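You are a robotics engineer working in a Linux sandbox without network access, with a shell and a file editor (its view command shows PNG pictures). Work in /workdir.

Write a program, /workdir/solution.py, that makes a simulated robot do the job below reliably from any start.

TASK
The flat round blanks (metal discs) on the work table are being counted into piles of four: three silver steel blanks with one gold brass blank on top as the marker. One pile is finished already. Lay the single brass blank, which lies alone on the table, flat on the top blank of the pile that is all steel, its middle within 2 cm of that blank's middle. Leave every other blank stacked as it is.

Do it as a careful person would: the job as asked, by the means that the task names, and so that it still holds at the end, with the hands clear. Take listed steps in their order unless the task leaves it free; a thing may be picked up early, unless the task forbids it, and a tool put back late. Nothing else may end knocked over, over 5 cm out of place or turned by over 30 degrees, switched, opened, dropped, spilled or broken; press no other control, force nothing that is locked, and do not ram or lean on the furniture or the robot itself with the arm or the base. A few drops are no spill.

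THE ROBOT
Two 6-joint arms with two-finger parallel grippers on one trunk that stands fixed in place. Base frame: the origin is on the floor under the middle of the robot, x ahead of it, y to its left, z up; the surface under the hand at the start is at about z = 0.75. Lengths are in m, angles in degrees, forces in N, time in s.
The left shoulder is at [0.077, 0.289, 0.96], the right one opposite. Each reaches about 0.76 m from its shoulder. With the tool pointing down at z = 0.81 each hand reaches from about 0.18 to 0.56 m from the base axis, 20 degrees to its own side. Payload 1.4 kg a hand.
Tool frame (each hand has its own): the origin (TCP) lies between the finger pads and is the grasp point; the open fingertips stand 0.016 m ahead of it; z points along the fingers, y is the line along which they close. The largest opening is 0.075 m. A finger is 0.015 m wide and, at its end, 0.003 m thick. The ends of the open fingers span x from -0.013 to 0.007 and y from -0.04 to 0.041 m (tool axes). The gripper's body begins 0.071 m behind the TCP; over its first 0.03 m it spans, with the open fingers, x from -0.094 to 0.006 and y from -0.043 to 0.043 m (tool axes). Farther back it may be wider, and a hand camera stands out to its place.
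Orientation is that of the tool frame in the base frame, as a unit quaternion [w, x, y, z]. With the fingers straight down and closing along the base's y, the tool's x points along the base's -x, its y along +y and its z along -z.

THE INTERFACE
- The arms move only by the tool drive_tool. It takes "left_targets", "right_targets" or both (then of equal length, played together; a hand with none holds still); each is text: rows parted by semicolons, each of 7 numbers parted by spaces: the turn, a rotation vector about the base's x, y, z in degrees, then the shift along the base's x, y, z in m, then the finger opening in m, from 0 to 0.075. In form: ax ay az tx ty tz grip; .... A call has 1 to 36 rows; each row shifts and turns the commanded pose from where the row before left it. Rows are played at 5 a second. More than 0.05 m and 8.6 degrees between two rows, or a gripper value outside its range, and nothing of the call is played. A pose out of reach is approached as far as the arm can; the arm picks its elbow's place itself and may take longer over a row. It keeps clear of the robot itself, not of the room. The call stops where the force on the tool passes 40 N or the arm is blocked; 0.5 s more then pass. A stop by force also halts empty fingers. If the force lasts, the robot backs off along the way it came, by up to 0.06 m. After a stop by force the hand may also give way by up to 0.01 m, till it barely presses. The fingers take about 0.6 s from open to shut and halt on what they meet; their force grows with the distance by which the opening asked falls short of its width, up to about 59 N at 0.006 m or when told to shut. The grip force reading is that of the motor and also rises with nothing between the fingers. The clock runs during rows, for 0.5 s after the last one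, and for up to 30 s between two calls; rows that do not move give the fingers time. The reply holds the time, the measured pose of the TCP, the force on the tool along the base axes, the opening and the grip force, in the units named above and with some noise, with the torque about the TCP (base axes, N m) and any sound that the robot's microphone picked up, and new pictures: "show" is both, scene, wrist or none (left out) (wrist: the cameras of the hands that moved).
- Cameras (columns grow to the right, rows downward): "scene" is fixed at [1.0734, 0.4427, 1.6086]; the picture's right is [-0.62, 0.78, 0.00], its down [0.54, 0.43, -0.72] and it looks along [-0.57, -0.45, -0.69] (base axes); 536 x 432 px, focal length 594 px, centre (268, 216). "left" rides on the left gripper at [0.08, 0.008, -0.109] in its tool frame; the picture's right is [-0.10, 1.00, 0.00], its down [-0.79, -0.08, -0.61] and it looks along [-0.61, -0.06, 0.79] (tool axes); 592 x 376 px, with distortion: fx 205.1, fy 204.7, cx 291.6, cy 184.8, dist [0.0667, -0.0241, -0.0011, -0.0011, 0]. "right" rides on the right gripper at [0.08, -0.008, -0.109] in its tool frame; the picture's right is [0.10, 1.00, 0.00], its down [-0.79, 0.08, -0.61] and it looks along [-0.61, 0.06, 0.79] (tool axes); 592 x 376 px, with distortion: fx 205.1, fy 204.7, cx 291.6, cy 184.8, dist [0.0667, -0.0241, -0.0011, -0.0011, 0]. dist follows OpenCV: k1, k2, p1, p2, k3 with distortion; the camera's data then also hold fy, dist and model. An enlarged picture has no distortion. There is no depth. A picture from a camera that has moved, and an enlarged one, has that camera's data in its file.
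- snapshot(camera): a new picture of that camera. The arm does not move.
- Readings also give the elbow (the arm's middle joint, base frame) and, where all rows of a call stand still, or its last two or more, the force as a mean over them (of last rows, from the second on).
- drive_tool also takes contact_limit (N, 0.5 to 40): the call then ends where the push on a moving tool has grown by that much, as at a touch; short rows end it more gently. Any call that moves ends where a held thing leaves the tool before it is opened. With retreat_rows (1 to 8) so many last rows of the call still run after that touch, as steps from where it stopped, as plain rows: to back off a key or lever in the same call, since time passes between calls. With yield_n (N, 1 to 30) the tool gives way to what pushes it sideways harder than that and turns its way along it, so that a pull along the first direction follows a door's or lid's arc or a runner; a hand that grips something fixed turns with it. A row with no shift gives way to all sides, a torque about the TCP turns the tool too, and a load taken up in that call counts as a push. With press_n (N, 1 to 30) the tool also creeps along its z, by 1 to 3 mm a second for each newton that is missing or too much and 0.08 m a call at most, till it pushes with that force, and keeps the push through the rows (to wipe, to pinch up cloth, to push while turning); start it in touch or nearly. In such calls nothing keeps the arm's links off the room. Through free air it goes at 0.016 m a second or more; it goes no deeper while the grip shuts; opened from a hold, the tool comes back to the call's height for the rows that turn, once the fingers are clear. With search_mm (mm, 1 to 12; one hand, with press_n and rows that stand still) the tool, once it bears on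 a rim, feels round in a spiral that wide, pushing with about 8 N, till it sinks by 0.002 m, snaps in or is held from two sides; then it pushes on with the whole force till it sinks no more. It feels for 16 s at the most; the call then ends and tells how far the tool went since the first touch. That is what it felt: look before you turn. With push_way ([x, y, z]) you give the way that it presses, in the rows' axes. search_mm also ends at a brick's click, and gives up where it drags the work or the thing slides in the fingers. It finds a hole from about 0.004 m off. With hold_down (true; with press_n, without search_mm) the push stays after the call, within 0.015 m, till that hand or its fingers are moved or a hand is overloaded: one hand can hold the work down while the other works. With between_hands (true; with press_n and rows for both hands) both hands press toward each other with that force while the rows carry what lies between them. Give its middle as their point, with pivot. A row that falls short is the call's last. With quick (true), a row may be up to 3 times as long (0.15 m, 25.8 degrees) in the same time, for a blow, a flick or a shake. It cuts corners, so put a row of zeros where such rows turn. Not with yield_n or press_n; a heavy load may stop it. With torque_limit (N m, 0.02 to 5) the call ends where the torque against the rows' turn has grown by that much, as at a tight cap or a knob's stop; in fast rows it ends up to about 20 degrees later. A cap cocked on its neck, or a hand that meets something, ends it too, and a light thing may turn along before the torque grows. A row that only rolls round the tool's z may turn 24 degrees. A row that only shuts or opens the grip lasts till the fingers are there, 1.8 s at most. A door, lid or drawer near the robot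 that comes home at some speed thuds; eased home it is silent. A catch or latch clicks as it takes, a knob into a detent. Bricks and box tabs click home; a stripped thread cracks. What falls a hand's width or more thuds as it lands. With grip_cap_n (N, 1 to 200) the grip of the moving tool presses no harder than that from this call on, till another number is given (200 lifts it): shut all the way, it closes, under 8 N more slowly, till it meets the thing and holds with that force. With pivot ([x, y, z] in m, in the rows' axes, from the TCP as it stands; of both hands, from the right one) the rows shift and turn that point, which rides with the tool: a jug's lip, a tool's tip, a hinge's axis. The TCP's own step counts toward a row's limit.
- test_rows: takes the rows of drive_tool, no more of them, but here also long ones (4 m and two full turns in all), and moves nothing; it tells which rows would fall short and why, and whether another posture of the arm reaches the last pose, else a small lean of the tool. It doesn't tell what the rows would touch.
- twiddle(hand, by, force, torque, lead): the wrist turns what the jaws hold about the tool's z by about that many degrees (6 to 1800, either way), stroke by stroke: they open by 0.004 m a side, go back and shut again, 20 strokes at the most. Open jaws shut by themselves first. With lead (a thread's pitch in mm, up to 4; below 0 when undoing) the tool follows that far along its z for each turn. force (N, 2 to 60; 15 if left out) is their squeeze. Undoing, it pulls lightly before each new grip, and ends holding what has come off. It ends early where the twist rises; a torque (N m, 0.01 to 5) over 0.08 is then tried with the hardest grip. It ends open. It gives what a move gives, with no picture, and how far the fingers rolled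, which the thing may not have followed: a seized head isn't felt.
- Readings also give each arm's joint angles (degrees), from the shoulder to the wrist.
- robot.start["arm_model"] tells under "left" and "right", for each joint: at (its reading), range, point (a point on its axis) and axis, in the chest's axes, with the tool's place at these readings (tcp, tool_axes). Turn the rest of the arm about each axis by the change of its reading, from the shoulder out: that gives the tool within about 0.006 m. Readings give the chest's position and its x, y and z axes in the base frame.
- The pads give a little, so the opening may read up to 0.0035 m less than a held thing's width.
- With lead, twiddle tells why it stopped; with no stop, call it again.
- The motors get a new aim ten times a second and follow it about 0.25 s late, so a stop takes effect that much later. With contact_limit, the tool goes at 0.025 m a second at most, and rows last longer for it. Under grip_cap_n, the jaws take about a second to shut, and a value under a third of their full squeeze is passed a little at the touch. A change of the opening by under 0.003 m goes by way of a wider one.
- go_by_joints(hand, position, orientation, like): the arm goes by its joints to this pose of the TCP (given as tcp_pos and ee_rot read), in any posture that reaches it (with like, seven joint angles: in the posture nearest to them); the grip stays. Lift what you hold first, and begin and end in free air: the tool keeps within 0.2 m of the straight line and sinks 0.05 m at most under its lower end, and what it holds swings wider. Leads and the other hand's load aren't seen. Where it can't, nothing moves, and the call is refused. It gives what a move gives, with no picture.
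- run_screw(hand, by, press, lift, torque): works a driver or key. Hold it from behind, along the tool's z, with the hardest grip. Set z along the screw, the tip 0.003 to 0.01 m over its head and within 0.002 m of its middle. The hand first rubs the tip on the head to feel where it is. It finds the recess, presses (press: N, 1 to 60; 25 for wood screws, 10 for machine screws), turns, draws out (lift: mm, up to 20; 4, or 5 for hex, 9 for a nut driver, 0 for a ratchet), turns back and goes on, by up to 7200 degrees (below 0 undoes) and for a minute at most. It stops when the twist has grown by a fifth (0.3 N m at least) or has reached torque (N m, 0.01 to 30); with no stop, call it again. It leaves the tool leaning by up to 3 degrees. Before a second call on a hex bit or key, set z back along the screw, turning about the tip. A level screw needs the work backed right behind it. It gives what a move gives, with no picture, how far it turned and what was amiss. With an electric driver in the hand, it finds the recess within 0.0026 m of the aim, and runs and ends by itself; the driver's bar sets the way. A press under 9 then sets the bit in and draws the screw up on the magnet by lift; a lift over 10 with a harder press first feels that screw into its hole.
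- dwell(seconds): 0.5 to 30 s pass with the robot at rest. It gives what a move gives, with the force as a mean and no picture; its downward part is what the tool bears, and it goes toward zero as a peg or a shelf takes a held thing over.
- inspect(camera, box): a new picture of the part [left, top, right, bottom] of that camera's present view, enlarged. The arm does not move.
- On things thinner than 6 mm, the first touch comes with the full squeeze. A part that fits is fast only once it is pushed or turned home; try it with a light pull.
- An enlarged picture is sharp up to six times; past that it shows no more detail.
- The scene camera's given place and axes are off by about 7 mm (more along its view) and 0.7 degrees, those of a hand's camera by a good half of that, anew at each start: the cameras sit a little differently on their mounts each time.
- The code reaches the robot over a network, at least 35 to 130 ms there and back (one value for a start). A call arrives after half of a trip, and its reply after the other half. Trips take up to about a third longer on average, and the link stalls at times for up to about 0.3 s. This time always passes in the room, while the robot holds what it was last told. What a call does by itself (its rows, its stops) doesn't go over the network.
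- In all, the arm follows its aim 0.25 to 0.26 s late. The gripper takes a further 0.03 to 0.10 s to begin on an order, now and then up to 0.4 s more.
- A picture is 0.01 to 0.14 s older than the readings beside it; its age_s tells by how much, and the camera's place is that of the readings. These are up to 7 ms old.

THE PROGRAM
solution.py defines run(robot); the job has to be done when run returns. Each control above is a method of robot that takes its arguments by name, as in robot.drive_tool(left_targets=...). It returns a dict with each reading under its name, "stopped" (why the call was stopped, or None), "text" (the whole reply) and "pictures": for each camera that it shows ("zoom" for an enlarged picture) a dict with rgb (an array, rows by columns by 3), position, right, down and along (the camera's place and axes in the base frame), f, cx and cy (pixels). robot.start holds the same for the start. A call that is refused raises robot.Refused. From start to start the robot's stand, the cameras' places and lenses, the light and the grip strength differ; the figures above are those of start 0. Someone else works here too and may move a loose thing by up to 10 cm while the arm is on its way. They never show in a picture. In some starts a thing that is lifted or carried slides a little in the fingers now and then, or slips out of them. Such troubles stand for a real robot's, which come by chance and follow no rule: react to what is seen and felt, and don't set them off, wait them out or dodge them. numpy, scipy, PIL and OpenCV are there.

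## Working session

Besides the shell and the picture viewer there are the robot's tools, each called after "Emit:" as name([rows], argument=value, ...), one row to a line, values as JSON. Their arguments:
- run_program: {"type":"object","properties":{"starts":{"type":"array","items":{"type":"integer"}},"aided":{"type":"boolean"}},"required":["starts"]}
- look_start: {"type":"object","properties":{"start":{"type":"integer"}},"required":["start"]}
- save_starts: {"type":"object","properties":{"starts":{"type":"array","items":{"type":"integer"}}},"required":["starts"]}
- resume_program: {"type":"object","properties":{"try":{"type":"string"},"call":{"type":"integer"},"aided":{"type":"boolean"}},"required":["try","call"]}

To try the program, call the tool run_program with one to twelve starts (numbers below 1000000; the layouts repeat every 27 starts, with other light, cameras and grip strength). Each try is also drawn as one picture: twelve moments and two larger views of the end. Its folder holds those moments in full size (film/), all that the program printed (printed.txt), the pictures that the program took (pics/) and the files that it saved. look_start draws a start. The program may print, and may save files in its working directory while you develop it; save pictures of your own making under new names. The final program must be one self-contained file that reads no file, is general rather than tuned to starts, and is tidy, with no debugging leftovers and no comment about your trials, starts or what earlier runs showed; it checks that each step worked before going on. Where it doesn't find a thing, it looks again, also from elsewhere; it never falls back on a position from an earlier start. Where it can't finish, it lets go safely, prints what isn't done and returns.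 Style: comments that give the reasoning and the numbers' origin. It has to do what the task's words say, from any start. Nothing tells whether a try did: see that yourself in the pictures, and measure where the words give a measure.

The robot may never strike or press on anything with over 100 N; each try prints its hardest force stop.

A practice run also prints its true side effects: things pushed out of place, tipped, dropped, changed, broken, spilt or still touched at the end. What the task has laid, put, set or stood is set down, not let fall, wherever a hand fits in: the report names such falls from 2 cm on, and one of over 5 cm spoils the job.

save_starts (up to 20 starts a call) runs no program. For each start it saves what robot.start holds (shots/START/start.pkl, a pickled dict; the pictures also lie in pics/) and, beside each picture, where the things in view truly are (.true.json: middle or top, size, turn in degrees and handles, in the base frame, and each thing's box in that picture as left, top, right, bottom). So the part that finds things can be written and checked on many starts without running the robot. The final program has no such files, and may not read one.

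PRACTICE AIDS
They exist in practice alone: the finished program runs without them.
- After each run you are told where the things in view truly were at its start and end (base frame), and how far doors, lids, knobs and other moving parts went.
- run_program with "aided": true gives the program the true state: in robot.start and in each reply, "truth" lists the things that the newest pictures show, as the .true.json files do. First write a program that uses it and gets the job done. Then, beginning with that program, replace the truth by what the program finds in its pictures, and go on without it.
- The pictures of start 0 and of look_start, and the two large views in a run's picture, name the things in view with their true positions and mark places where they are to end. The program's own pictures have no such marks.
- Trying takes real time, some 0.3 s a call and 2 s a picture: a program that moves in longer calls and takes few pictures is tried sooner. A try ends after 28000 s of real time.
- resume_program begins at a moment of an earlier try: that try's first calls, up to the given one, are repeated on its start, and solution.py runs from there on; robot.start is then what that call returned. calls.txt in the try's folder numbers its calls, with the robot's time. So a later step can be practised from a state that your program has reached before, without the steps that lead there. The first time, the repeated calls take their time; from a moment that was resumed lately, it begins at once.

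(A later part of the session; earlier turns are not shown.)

```bash
cd /workdir && ls runs && cat build.sh && cat src/a_vision.py
```

```text
003_start0
004_start0
004_start13
004_start14
005_start0
005_start10
#!/bin/sh
cd /workdir; cat src/a_vision.py src/b_arm.py src/c_job.py > solution.py
[ "$1" = final ] || cat src/z_debug.py $1 >> solution.py
python3 -m py_compile solution.py && wc -l solution.py
"""Lay the lone brass blank on the all-steel pile.

The scene camera tells roughly where blank and pile are. All fine work is steered by
the hand's camera, which sees fingertips, blank and pile in one picture, so that the
errors of the arm's readings cancel. The pile lies beyond the reach of a hand that
points straight down: the hand leans outward, and takes the blank with the same lean
that it needs at the pile, so that the blank stays level.

Lengths are in m and angles in degrees; places are in the base frame as the readings
give it, unless a comment says otherwise.
"""
from collections import namedtuple

import cv2
import numpy as np
from scipy.ndimage import map_coordinates
from scipy.spatial.transform import Rotation

UP = np.array([0.0, 0.0, 1.0])
TABLE_Z = 0.75        # from the robot's description; the hand's camera refines it
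RADIUS = 0.025        # a blank is a disc 50 mm across ...
THICK = 0.0117        # ... and 11.7 mm thick
PILE_HEIGHT = 3 * THICK

# The fingers, in the tool frame (from the gripper's description). On a hand that leans
# outward, the corner of the fingers' ends on the camera's side is their lowest point.
OPEN = 0.075
TIP = np.array([0.007, 0.0, 0.016])
# One open finger's outline as the hand's camera sees it: up the back, over the tip,
# along the end and down the far edge of the pad. The other finger is its mirror image.
FINGER_OUTLINE = np.array([[0.0057, 0.0465, -0.0097], [0.007, 0.0408, 0.016],
                           [0.007, 0.0378, 0.016], [-0.005, 0.0378, 0.016],
                           [-0.011, 0.0378, 0.005]])

Blank = namedtuple("Blank", "centre normal")


def unit(v):
    return v / np.linalg.norm(v, axis=-1, keepdims=True)


def level_distance(a, b):
    return float(np.linalg.norm((a - b)[:2]))


def turn_between(a, b):
    """The shortest rotation that takes direction a to direction b."""
    return Rotation.align_vectors([b], [a])[0]


def angle_between(a, b):
    return float(np.degrees(np.arccos(np.clip(unit(a) @ unit(b), -1, 1))))


# --------------------------------------------------------------------------- seeing

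class Camera:
    """A camera's place and lens."""

    def __init__(self, picture):
        self.origin = np.array(picture["position"], float)
        self.axes = unit(np.array([picture[k] for k in ("right", "down", "along")], float))
        self.focal = np.array([picture["f"], picture.get("fy", picture["f"])], float)
        self.middle = np.array([picture["cx"], picture["cy"]], float)
        self.size = np.array(np.shape(picture["rgb"])[1::-1])
        self.distortion = np.array(picture.get("dist", np.zeros(5)), float)

    def project(self, points):
        local = (points - self.origin) @ self.axes.T
        return local[..., :2] / np.maximum(local[..., 2:], 1e-3) * self.focal + self.middle

    def ray(self, pixels):
        """Directions through pixels, scaled to one metre of depth."""
        return (pixels - self.middle) / self.focal @ self.axes[:2] + self.axes[2]

    def at_height(self, points, z):
        """Where the lines of sight to points meet the height z."""
        sight = points - self.origin
        return self.origin + sight * (z - self.origin[2]) / sight[..., 2:]

    def pixel_size(self, point):
        return max(float((point - self.origin) @ self.axes[2]), 0.01) / self.focal[0]

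    def sight_axes(self, point):
        """Two directions across the line of sight to a point, and one along it. The last
        is longer, by as much as a step that way changes the picture of a blank less."""
        sight = point - self.origin
        side = unit(np.cross(sight, self.axes[1]))
        return np.array([side, np.cross(unit(sight), side), sight / (1.2 * RADIUS)])

    def holds(self, pixels):
        return np.all((pixels >= 1) & (pixels <= self.size - 2), axis=-1)

    def box_around(self, point, half_height):
        """The part of the camera's own picture to enlarge, to see `half_height` (m) above
        and below a point; None if the point is out of view."""
        flat = (self.project(point) - self.middle) / self.focal
        square = flat @ flat
        if square > 3:    # beyond the picture's corners the lens model doesn't hold
            return None
        pixel = self.middle + self.focal * flat * np.polyval([*self.distortion[1::-1], 1], square)
        if not self.holds(pixel):
            return None
        # Things look larger toward the edge of a wide picture; six times is the sharpest.
        share = np.clip(2 * half_height * np.sqrt(1 + square) / self.pixel_size(point) / self.size[1], 1 / 6, 1)
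        corner = np.clip(pixel - share * self.size / 2, 0, (1 - share) * self.size)
        return [int(v) for v in (*corner, *(corner + share * self.size))]


class View(Camera):
    """One picture, freed of distortion."""

    def __init__(self, picture):
        super().__init__(picture)
        rgb = np.asarray(picture["rgb"], np.float32)
        if self.distortion.any():
            lens = np.diag([*self.focal, 1.0])
            lens[:2, 2] = self.middle
            maps = cv2.initUndistortRectifyMap(lens, self.distortion, None, lens,
                                               tuple(map(int, self.size)), cv2.CV_32FC1)
            rgb = cv2.remap(rgb, *maps, cv2.INTER_LINEAR, borderMode=cv2.BORDER_REPLICATE)
        self.grey = rgb.mean(axis=2)
        # Yellowness is the lead of red over blue, as a share of the brightness. Most of
        # a picture is grey, so its median is the colour cast. Brass has about 0.3, and
        # its green lies nearer to its red than that of rust or red paint does.
        red, green, blue = cv2.split(cv2.GaussianBlur(rgb, (0, 0), 0.7))
        total = red + green + blue + 15
        self.yellow, greenish = ((part - blue) / total - np.median((part - blue) / total)
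                                 for part in (red, green))
        self.gold = (self.yellow > 0.12) & (greenish > 0.35 * self.yellow)
        self.glare = (red > 235) & (green > 215)
        self._slopes = {}

    @staticmethod
    def sample(image, pixels):
        return map_coordinates(image, [pixels[..., 1], pixels[..., 0]], order=1, mode="nearest")

    def share(self, mask, points):
        """The share of these points that fall on the mask."""
        return float(self.sample(mask.astype(np.float32), self.project(points)).mean())

    def slopes(self, blur, of_brass):
        """Gradients after a blur (pixels), levelled off toward 1 so that faint edges count
        like glaring ones, while the grain (the median gradient) counts little. Brass shows
        by brightness or by colour; in the search for anything else its edges are left out."""
        key = round(max(blur, 0.7), 1), of_brass
        if key not in self._slopes:
            fields = []
            # Brass against the table is a step of 0.3 in yellowness or some 60 grey levels.
            for image in (self.grey, 200 * self.yellow)[:1 + of_brass]:
                field = np.array(np.gradient(cv2.GaussianBlur(image, (0, 0), key[0]))[::-1])
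                strength = np.hypot(*field)
                fields.append(field / (strength + (8 if of_brass else 3) * np.median(strength) + 0.05))
            if not of_brass:
                gold = cv2.morphologyEx(self.gold.astype(np.uint8), cv2.MORPH_OPEN, np.ones((3, 3)))
                fields[0] *= cv2.dilate(gold, np.ones((2 * int(key[0]) + 3,) * 2)) == 0
            self._slopes[key] = fields
        return self._slopes[key]

    def match(self, strokes, blur, signed=False, of_brass=False):
        """How well edges run along strokes in space (..., stroke, its two ends, xyz): about
        0 for clutter, toward 1 for a match. A signed stroke must have the brighter side on
        its right in the picture. The blur is in m at the strokes' place."""
        first, last = np.moveaxis(self.project(strokes), -2, 0)
        pixels, along = (first + last) / 2, unit(last - first + 1e-9)
        blur /= self.pixel_size(strokes[..., 0, 0, :].reshape(-1, 3).mean(axis=0))
        scores = []
        for field in self.slopes(blur, of_brass):
            gx, gy = (self.sample(image, pixels) for image in field)
            across = gy * along[..., 0] - gx * along[..., 1]
            astray = np.abs(gx * along[..., 0] + gy * along[..., 1])
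            scores.append(np.where(signed, across, np.abs(across)) - astray)
        return (np.mean(scores, axis=0) * self.holds(pixels)).mean(axis=-1)


def lattice(*ranges):
    """All combinations of values from the ranges, one a row."""
    return np.stack(np.meshgrid(*ranges, indexing="ij"), -1).reshape(-1, len(ranges))


def span(half, step):
    """Values from about -half to half, with 0 among them."""
    return step * np.arange(-round(half / step), round(half / step) + 1)


def peaks(points, scores, apart, count):
    """The best few points that lie apart from each other."""
    found = []
    while len(found) < count and len(points):
        found.append(points[scores.argmax()])
        keep = np.linalg.norm(points - found[-1], axis=1) > apart
        points, scores = points[keep], scores[keep]
    return found


def search(score, tries, axes, blur, last_blur):
    """The best x and its score(xs, blur): score all tries on a blurred picture, then
    climb from the best few along the axes, on ever sharper pictures."""
    scores = np.concatenate([score(part, blur) for part in np.array_split(tries, len(tries) // 2000 + 1)])
    steps = lattice(*[(0, -1, 1)] * len(axes)) @ axes
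    results = []
    for x in peaks(tries, scores, 4 * blur, 6):
        for level in np.geomspace(blur, last_blur, 3):
            for stride in (level, level / 3):
                for _ in range(8):
                    scores = score(x + stride * steps, level)
                    x = x + stride * steps[scores.argmax()]
                    if scores.argmax() == 0:
                        break
        results.append((x, float(scores.max())))
    return max(results, key=lambda result: result[1])


def disc_axes(view, centres, normals):
    """Axes of discs: toward the camera in their plane, sideways, and their normal."""
    toward = view.origin - centres
    toward = unit(toward - np.sum(toward * normals, -1, keepdims=True) * normals)
    return np.stack([toward, np.cross(normals, toward), np.broadcast_to(normals, toward.shape)], -2)


def on_discs(view, strokes, centres, normals):
    """Strokes given in a disc's axes, for discs at each of the centres."""
    points = centres[:, None] + strokes.reshape(-1, 3) @ disc_axes(view, centres, normals)
    return points.reshape(len(centres), -1, 2, 3)


def arc(first, last, height, count, radius):
    """Points of a rim in a disc's axes, between two angles (radians; 0 faces the camera)."""
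    angles = np.linspace(first, last, count)
    return np.c_[radius * np.cos(angles), radius * np.sin(angles), np.full(count, height)]


def strokes_of(*lines):
    return np.concatenate([np.stack([line[:-1], line[1:]], axis=1) for line in lines])


def cylinder_strokes(view, centre, normal, top, foot, seams):
    """Visible edges of blanks between two heights, in a disc's axes: the top rim (28
    strokes), both flanks, and last the near half of a rim at each seam (12 each)."""
    distance = np.linalg.norm(np.cross(view.origin - centre, normal))
    flank = np.arccos(min(RADIUS / distance, 0.9))    # where the line of sight grazes
    rim = RADIUS - 0.0004                             # the edges are a little rounded
    heights = np.linspace(foot + 0.001, top - 0.001, 9)
    flanks = [np.vstack([arc(angle, angle, z, 1, RADIUS) for z in heights]) for angle in (-flank, flank)]
    return strokes_of(arc(0, 2 * np.pi, top, 29, rim), *flanks,
                      *(arc(0.2 - flank, flank - 0.2, z, 13, rim) for z in seams))


def face_points(view, top, normal):
    """Points spread over the top face of a disc."""
    rings = np.vstack([arc(0, 6, 0, 12, share * RADIUS) for share in (0.2, 0.5, 0.8)])
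    return top + rings @ disc_axes(view, top, normal)


def fit_blank(view, guess, spread, slant):
    """Fit a brass blank to the edges within `spread` of a guess, its normal free by about
    `slant` degrees. The known size gives the distance and the rims' shape gives the slant.
    Returns the blank and its score, which is 0 if it isn't gold."""
    strokes = cylinder_strokes(view, *guess, THICK / 2, -THICK / 2, [-THICK / 2])
    flank = strokes_of(*(arc(-1.1, 1.1, z, 4, RADIUS) for z in (-THICK / 3, THICK / 3)))
    sight, across = view.sight_axes(guess.centre), disc_axes(view, *guess)[:2]
    pixel = view.pixel_size(guess.centre)
    blur = max(0.001, spread / 8, 1.2 * pixel)
    gold = cv2.GaussianBlur(view.gold.astype(np.float32), (0, 0), 1)

    def blanks(x):    # all five numbers are about the shift that they give to the rim
        return guess.centre + x[..., :3] @ sight, unit(guess.normal + x[..., 3:] @ across / RADIUS)

    def gold_flank(x):
        return view.sample(gold, view.project(on_discs(view, flank, *blanks(x)))).mean(axis=(1, 2))

    def score(x, level):    # the rims look alike; asking for a gold flank tells them apart
        return (view.match(on_discs(view, strokes, *blanks(x)), level, of_brass=True)
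                - 0.4 * np.maximum(0.8 - gold_flank(x), 0))

    shifts, slants = span(spread, 1.5 * blur), span(RADIUS * np.radians(slant), 1.5 * blur)
    tries = lattice(shifts, shifts, span(spread / 3, 1.5 * blur), slants, slants)
    x, match = search(score, tries, np.eye(5)[:5 if slant else 3], blur, max(0.0003, 0.7 * pixel))
    blank = Blank(*blanks(x))
    # Seen from low down the top face mirrors the room and loses its colour, but the flank
    # keeps it; seen from high up the flank is too narrow. So either may vouch for brass.
    face = face_points(view, blank.centre + THICK / 2 * blank.normal, blank.normal)
    return blank, match * (max(gold_flank(x[None])[0], view.share(view.gold, face)) > 0.55)


def gold_spots(view):
    """Where each gold patch would be, were it a blank: first by its size, then if it lay
    on the table (which also holds when part of it is hidden). Glare bleaches a blank's
    top, so glare counts where it adjoins gold."""
    glare = cv2.morphologyEx(view.glare.astype(np.uint8), cv2.MORPH_OPEN, np.ones((5, 5)))
    mask = cv2.morphologyEx(view.gold | glare, cv2.MORPH_CLOSE, np.ones((5, 5)))
    borders, _ = cv2.findContours(mask, cv2.RETR_EXTERNAL, cv2.CHAIN_APPROX_NONE)
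    for border in sorted(borders, key=cv2.contourArea, reverse=True):
        patch = cv2.drawContours(np.zeros_like(mask), [border], -1, 1, cv2.FILLED) > 0
        if patch.sum() < 60:
            break
        middle, sides, _ = cv2.minAreaRect(border)
        ray = view.ray(np.array(middle))
        if view.gold[patch].mean() > 0.08 and ray[2] < -0.02:
            by_size = view.origin + ray * 2 * RADIUS * view.focal[0] / (max(sides) + 1)
            yield by_size, view.at_height(by_size, TABLE_Z + THICK / 2)


def pile_scores(view, tops, normal, blur, count=None):
    """How much places look like the middle of the top of a pile of three, judged by the
    first `count` strokes. Steel is about as grey as the table, but the two seams always
    show: a bright rounded edge under the dark foot of the next blank."""
    strokes = cylinder_strokes(view, tops.mean(axis=0), normal, 0, -PILE_HEIGHT, [-THICK, -2 * THICK])
    is_seam = np.arange(len(strokes)) >= len(strokes) - 24
    return view.match(on_discs(view, strokes[:count], tops, normal), blur, is_seam[:count])


def fit_pile(view, guess, normal, spread, height_spread):
    """The middle of the pile's top near a guess, and its score."""
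    sight = view.sight_axes(guess)

    def allowed(x):    # keeping to the heights asked, the fit can't take one seam for the next
        shift = x @ sight
        return (np.abs(shift[:, 2]) <= height_spread) & (np.hypot(*shift.T[:2]) <= 1.3 * spread)

    def score(x, blur):
        return pile_scores(view, guess + x @ sight, normal, blur) - ~allowed(x)

    pixel = view.pixel_size(guess)
    blur, depth = max(0.0008, pixel), 1.3 * spread / np.linalg.norm(sight[2])
    tries = lattice(span(spread, 2 * blur), span(spread + height_spread, blur), span(depth, blur))
    x, match = search(score, tries[allowed(tries)], np.eye(3), blur, max(0.00035, 0.7 * pixel))
    return guess + x @ sight, match


def pile_spots(view, heights, wanted):
    """Likely tops of piles of three in a whole picture, the best first."""
    rays = view.ray(lattice(*(np.arange(0.0, size, 2) for size in view.size)))
    sights = view.origin + rays[rays[:, 2] < -0.15]
    found = []
    for z in heights:
        tops = view.at_height(sights, z)
        tops = tops[wanted(tops)]
        if not len(tops):
            continue
        # The seams are too fine for the first, coarse pass: it goes by rim and flanks.
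        blur = 1.2 * view.pixel_size(tops.mean(axis=0))
        scores = np.concatenate([pile_scores(view, part, UP, blur, 44)
                                 for part in np.array_split(tops, len(tops) // 3000 + 1)])
        for top in peaks(tops, scores, 0.01, 20):
            near = top + view.pixel_size(top) * lattice(span(3, 0.5), span(3, 0.5), [0])
            scores = pile_scores(view, near, UP, 0)
            found.append((*near[scores.argmax()], scores.max()))
    found = np.reshape(found, (-1, 4))
    return peaks(found[:, :3], found[:, 3], RADIUS, 5)


def fit_fingers(view, position, rotation):
    """How far (tool frame) the open fingers seem to lie from their place, because the
    camera sits a little off on its mount, and the score of the match."""
    line = np.vstack([np.linspace(a, b, count, endpoint=False) for a, b, count
                      in zip(FINGER_OUTLINE, FINGER_OUTLINE[1:], (12, 4, 5, 5))])
    strokes = strokes_of(line, (line * [1, -1, 1])[::-1]) @ rotation.as_matrix().T + position

    def score(shifts, blur):    # the fingers are darker than what lies behind them
        return view.match(strokes + shifts[:, None, None], blur, signed=True)

    # The mount is off by about 4 mm; search twice as far.
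    tries = lattice(*[span(0.008, 0.0013)] * 3)
    shift, match = search(score, tries, view.sight_axes(position), 0.0008, 0.0003)
    return rotation.inv().apply(shift), match
```

```bash
cd /workdir && cat src/b_arm.py && cat src/z_debug.py
```

```text
# --------------------------------------------------------------------------- moving

class Trouble(Exception):
    """A step didn't work: the hand is to be freed and the job begun again from a new look."""


def leaning(heading, lean):
    """A hand that points down, leaned toward a heading, its fingers closing level."""
    return Rotation.from_euler("ZY", [heading, 180 - lean], degrees=True)


class Arm:
    """One arm, driven so that it comes to rest where it is asked to.

    Its joints are springs with friction: each stops short of its aim on the side from
    which it came, and gives way under a load. Uncorrected, that is over a centimetre at
    the fingers. So the aim of each joint is put ahead by as much, and what error remains
    after a move is learned for the next.
    """

    # Per joint, from the shoulder out (the model's third joint is fixed): the lag that
    # friction leaves, degrees, and the give under a torque, degrees per N m. Both are
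    # the aim less the reading of this type of arm.
    LAG = np.array([0.25, 0.8, 0.5, 0.4, 0.3, 0.25])
    GIVE = np.array([0.72, 0.72, 0.72, 5.0, 5.0, 5.0])
    JOINTS = [0, 1, 3, 4, 5, 6]
    # The elbow is straight at 14 degrees and steers poorly near that. Keeping it at 34
    # or more costs 8 mm of reach.
    LEAST_ELBOW = 34

    def __init__(self, robot, name):
        self.robot, self.name = robot, name
        model = robot.start["arm_model"][name]
        chest = np.array(robot.start["chest position"], float)
        self.points = np.array(model["point"], float)[self.JOINTS] + chest
        self.joint_axes = unit(np.array(model["axis"], float)[self.JOINTS])
        self.zero = np.array(model["at"], float)[self.JOINTS]
        self.limits = np.array(model["range"], float)[self.JOINTS].T + [[2], [-2]]
        self.limits[0, 2] = self.LEAST_ELBOW
        self.shoulder = self.points[0]
        self.read(robot.start)
        self.zero_pose = self.position, self.rotation
        self.aim = self.position, self.rotation
        self.way = np.zeros(6)     # from -1 to 1: on which side each joint's aim lies
        self.bias = np.zeros(6)
        self.load = 0.0            # N, the weight in the fingers
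        self.grip = OPEN
        self.finger_shift = None   # where its camera sees the fingers, see fit_fingers
        self.skew = UP             # the true vertical as it reads with the arm straight ahead
        camera = robot.start["pictures"][name]
        self.lens = camera
        self.mount = self.rotation.inv().apply(
            [camera["position"] - self.position, camera["right"], camera["down"], camera["along"]])

    def read(self, reply):
        self.position = np.array(reply[self.name + "_tcp_pos"], float)
        self.rotation = Rotation.from_quat(np.roll(reply[self.name + "_ee_rot"], -1))
        self.angles = np.array(reply[self.name + "_joint angles"], float)[self.JOINTS]
        self.width = reply[self.name + "_grip_width"]

    def camera(self):
        """The hand's camera where it is now."""
        place, right, down, along = self.rotation.apply(self.mount)
        return Camera(dict(self.lens, position=self.position + place, right=right, down=down, along=along))

    def heading(self, point):
        return np.degrees(np.arctan2(*(point - self.shoulder)[1::-1]))

    def outward(self, point):
        return unit((point - self.shoulder) * [1, 1, 0])

    def up_at(self, point):
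        """The true vertical, as the readings give it with the hand near a point. Their
        error of some degrees lies in the joints, so it swings round with the arm."""
        return Rotation.from_euler("z", self.heading(point), degrees=True).apply(self.skew)

    def learn_up(self, blank):
        """A blank that lies flat shows the true vertical."""
        self.skew = Rotation.from_euler("z", -self.heading(blank.centre), degrees=True).apply(blank.normal)

    def level_hand(self, point, lean, swing=0):
        """The rotation for work at a point: leaned away from the shoulder, swung aside
        from that by `swing`, the fingers closing truly level."""
        return turn_between(UP, self.up_at(point)) * leaning(self.heading(point) + swing, lean)

    def tip(self):
        """The middle between the fingers' lowest corners, as the camera sees it (tool frame)."""
        return TIP if self.finger_shift is None else TIP + self.finger_shift

    def tip_place(self):
        return self.position + self.rotation.apply(self.tip())

    def reaches(self, tip, rotation):
        return self.solve(tip - rotation.apply(self.tip()), rotation) is not None

    def move_tip(self, tip, rotation, **how):
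        self.move(tip - rotation.apply(self.tip()), rotation, **how)

    def holding(self):
        """Shut fingers stand a blank's width apart, less the pads' give, or a little less
        if it has slid off their middle."""
        return self.grip == 0 and 0.036 < self.width < 0.055

    def forward(self, angles):
        """The tool's place, its rotation and their Jacobian (per radian) at joint angles."""
        turn, shift, points, axes = np.eye(3), np.zeros(3), [], []
        steps = Rotation.from_rotvec(self.joint_axes * (angles - self.zero)[:, None], degrees=True)
        for point, axis, step in zip(self.points, self.joint_axes, steps.as_matrix()):
            points.append(turn @ point + shift)
            axes.append(turn @ axis)
            turn, shift = turn @ step, shift + turn @ (point - step @ point)
        position = turn @ self.zero_pose[0] + shift
        jacobian = np.hstack([np.cross(axes, position - points), axes]).T
        return position, Rotation.from_matrix(turn) * self.zero_pose[1], jacobian

    def solve(self, position, rotation, angles=None, slack=0.0):
        """Joint angles for a pose, or None if it is out of reach. `slack` (degrees)
        widens the joints' limits, for poses on the way."""
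        angles = self.angles if angles is None else angles
        for _ in range(40):
            here, turned, jacobian = self.forward(angles)
            error = np.r_[position - here, (rotation * turned.inv()).as_rotvec()]
            if np.abs(error).max() < 2e-5:
                inside = (angles >= self.limits[0] - slack) & (angles <= self.limits[1] + slack)
                return angles if inside.all() else None
            step = np.degrees(np.linalg.solve(jacobian.T @ jacobian + 1e-6 * np.eye(6), jacobian.T @ error))
            angles = angles + step / max(1, np.abs(step).max() / 15)
            angles[2] = max(angles[2], 16)    # never over to the other side of a straight elbow
        return None

    def move(self, position, rotation, pace=0.02, learn=True):
        """Go straight to a pose, by about `pace` a row (a fifth of a second), easing in
        and out. `learn` is False where the hand may touch something."""
        turn = (rotation * self.rotation.inv()).as_rotvec()
        count = int(np.ceil(max(np.linalg.norm(position - self.position) / pace,
                                np.degrees(np.linalg.norm(turn)) / 4))) + 1
        angles, way, aims = self.solve(self.position, self.rotation, slack=20), self.way, []
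        for share in (1 - np.cos(np.linspace(0, np.pi, count + 1)[1:])) / 2:
            before = angles
            angles = self.solve(self.position + share * (position - self.position),
                                Rotation.from_rotvec(share * turn) * self.rotation, before, slack=12)
            if angles is None or before is None:
                raise Trouble("a pose is out of the %s arm's reach" % self.name)
            # The aim changes sides only for a real reversal, of 0.1 to 0.2 degrees.
            way = np.clip(way + (angles - before) / 0.1, -1, 1)
            carry = self.GIVE * self.load * self.forward(angles)[2][2]
            aims.append(self.forward(angles + way * self.LAG + carry + self.bias)[:2])
        self.way = way
        self.play(aims + aims[-1:])
        reached = self.solve(self.position, self.rotation, slack=20)
        if learn and reached is not None:
            self.bias = np.clip(self.bias + 0.7 * (angles - reached), -1.2, 1.2)

    def shift(self, by, **how):
        self.move(self.position + by, self.rotation, **how)

        """Open or shut, and give the fingers their time: up to a second."""
        self.grip = opening
        self.play([self.aim] * 4)

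    def play(self, aims):
        """Send aims as rows, split to keep to a row's limits of 0.05 m and 8.6 degrees."""
        rows = []
        for position, rotation in aims:
            turn, shift = (rotation * self.aim[1].inv()).as_rotvec(degrees=True), position - self.aim[0]
            parts = int(max(np.linalg.norm(turn) / 8, np.linalg.norm(shift) / 0.045)) + 1
            rows += [" ".join("%.6f" % v for v in (*turn / parts, *shift / parts, self.grip))] * parts
            self.aim = position, rotation
        for first in range(0, len(rows), 36):
            reply = self.robot.drive_tool(**{self.name + "_targets": ";".join(rows[first:first + 36])})
            self.read(reply)
            if reply["stopped"]:
                self.aim, self.way = (self.position, self.rotation), np.zeros(6)
                raise Trouble("the %s arm was stopped: %s" % (self.name, reply["stopped"]))


# ---------------- development only
import pickle as _pk, functools as _ft, time as _tm
np.set_printoptions(precision=1, suppress=True, linewidth=200)
_notes, _log, _last = [], [], {}
def _note(*a): _notes.append(' '.join(str(x) for x in a))
def _mm(v): return str(np.round(np.asarray(v, float) * 1e3, 1)).replace('  ', ' ')
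class _Robot:
    def __init__(s, r): s._r = r; s.start = r.start; s.Refused = r.Refused; _log.append(('start', {}, r.start))
    def __getattr__(s, n):
        def f(**kw):
            r = getattr(s._r, n)(**kw); _log.append((n, kw, r)); _last.update(r)
            if r.get('stopped'): _note('STOP', r['stopped'])
            if 'sound' in r['text'] or 'heard' in r['text']: _note('SOUND', [l for l in r['text'].split('\n') if 'sound' in l or 'heard' in l])
            return r
        return f
def _wrap(name, fmt):
    g = globals()[name]
    def f(*a, **k):
        r = g(*a, **k); _note('   #%d' % (len(_log) - 1), name, fmt(r, *a)); return r
    globals()[name] = f
def _tb():
    t = [t['centre'] for t in _last.get('truth', []) if t['name'] == 'brass blank' and t['centre'][0] < .79]
    return 'true ' + _mm(t[0]) if t else ''
_wrap('fit_blank', lambda r, *a: '%s n %s s %.2f %s' % (_mm(r[0].centre), np.degrees(r[0].normal[:2]), r[1], _tb()))
_wrap('fit_pile', lambda r, *a: '%s s %.2f' % (_mm(r[0]), r[1]))
_wrap('fit_fingers', lambda r, *a: '%s s %.2f' % (_mm(r[0]), r[1]))
_mv = Arm.move
def _move(s, p, R, **k):
    d = p - s.position
    try: _mv(s, p, R, **k)
    finally: _note('  move', s.name[0], 't', _last.get('clock'), 'by', _mm(d), 'err', _mm(s.position - p), '%.1fdeg' % np.degrees((s.rotation * R.inv()).magnitude()), 'elbow', s.angles[2], 'w', s.width, 'bias', s.bias)
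Arm.move = _move
for _n in 'plan approach line_up grasp carry set_down is_done free_hand find_blank find_pile see_pile_and_held'.split():
    def _mk(n, g):
        def f(s, *a, **k):
            if n not in ('plan', 'see_pile_and_held'): _note(n)
            try: r = g(s, *a, **k)
            except Trouble as e: _note('TROUBLE in', n, e); raise
            if n == 'plan': _note('plan', r.arm.name, r[1:])
            if n == 'is_done': _note('done', r)
            if n == 'see_pile_and_held': _note('  apart', _mm(r))
            return r
        return f
    setattr(Job, _n, _mk(_n, getattr(Job, _n)))
_run = run
def run(robot):
    try: _run(_Robot(robot))
    finally:
        open('notes.txt', 'w').write('\n'.join(_notes) + '\n'); _pk.dump(_log, open('log.pkl', 'wb'))
```

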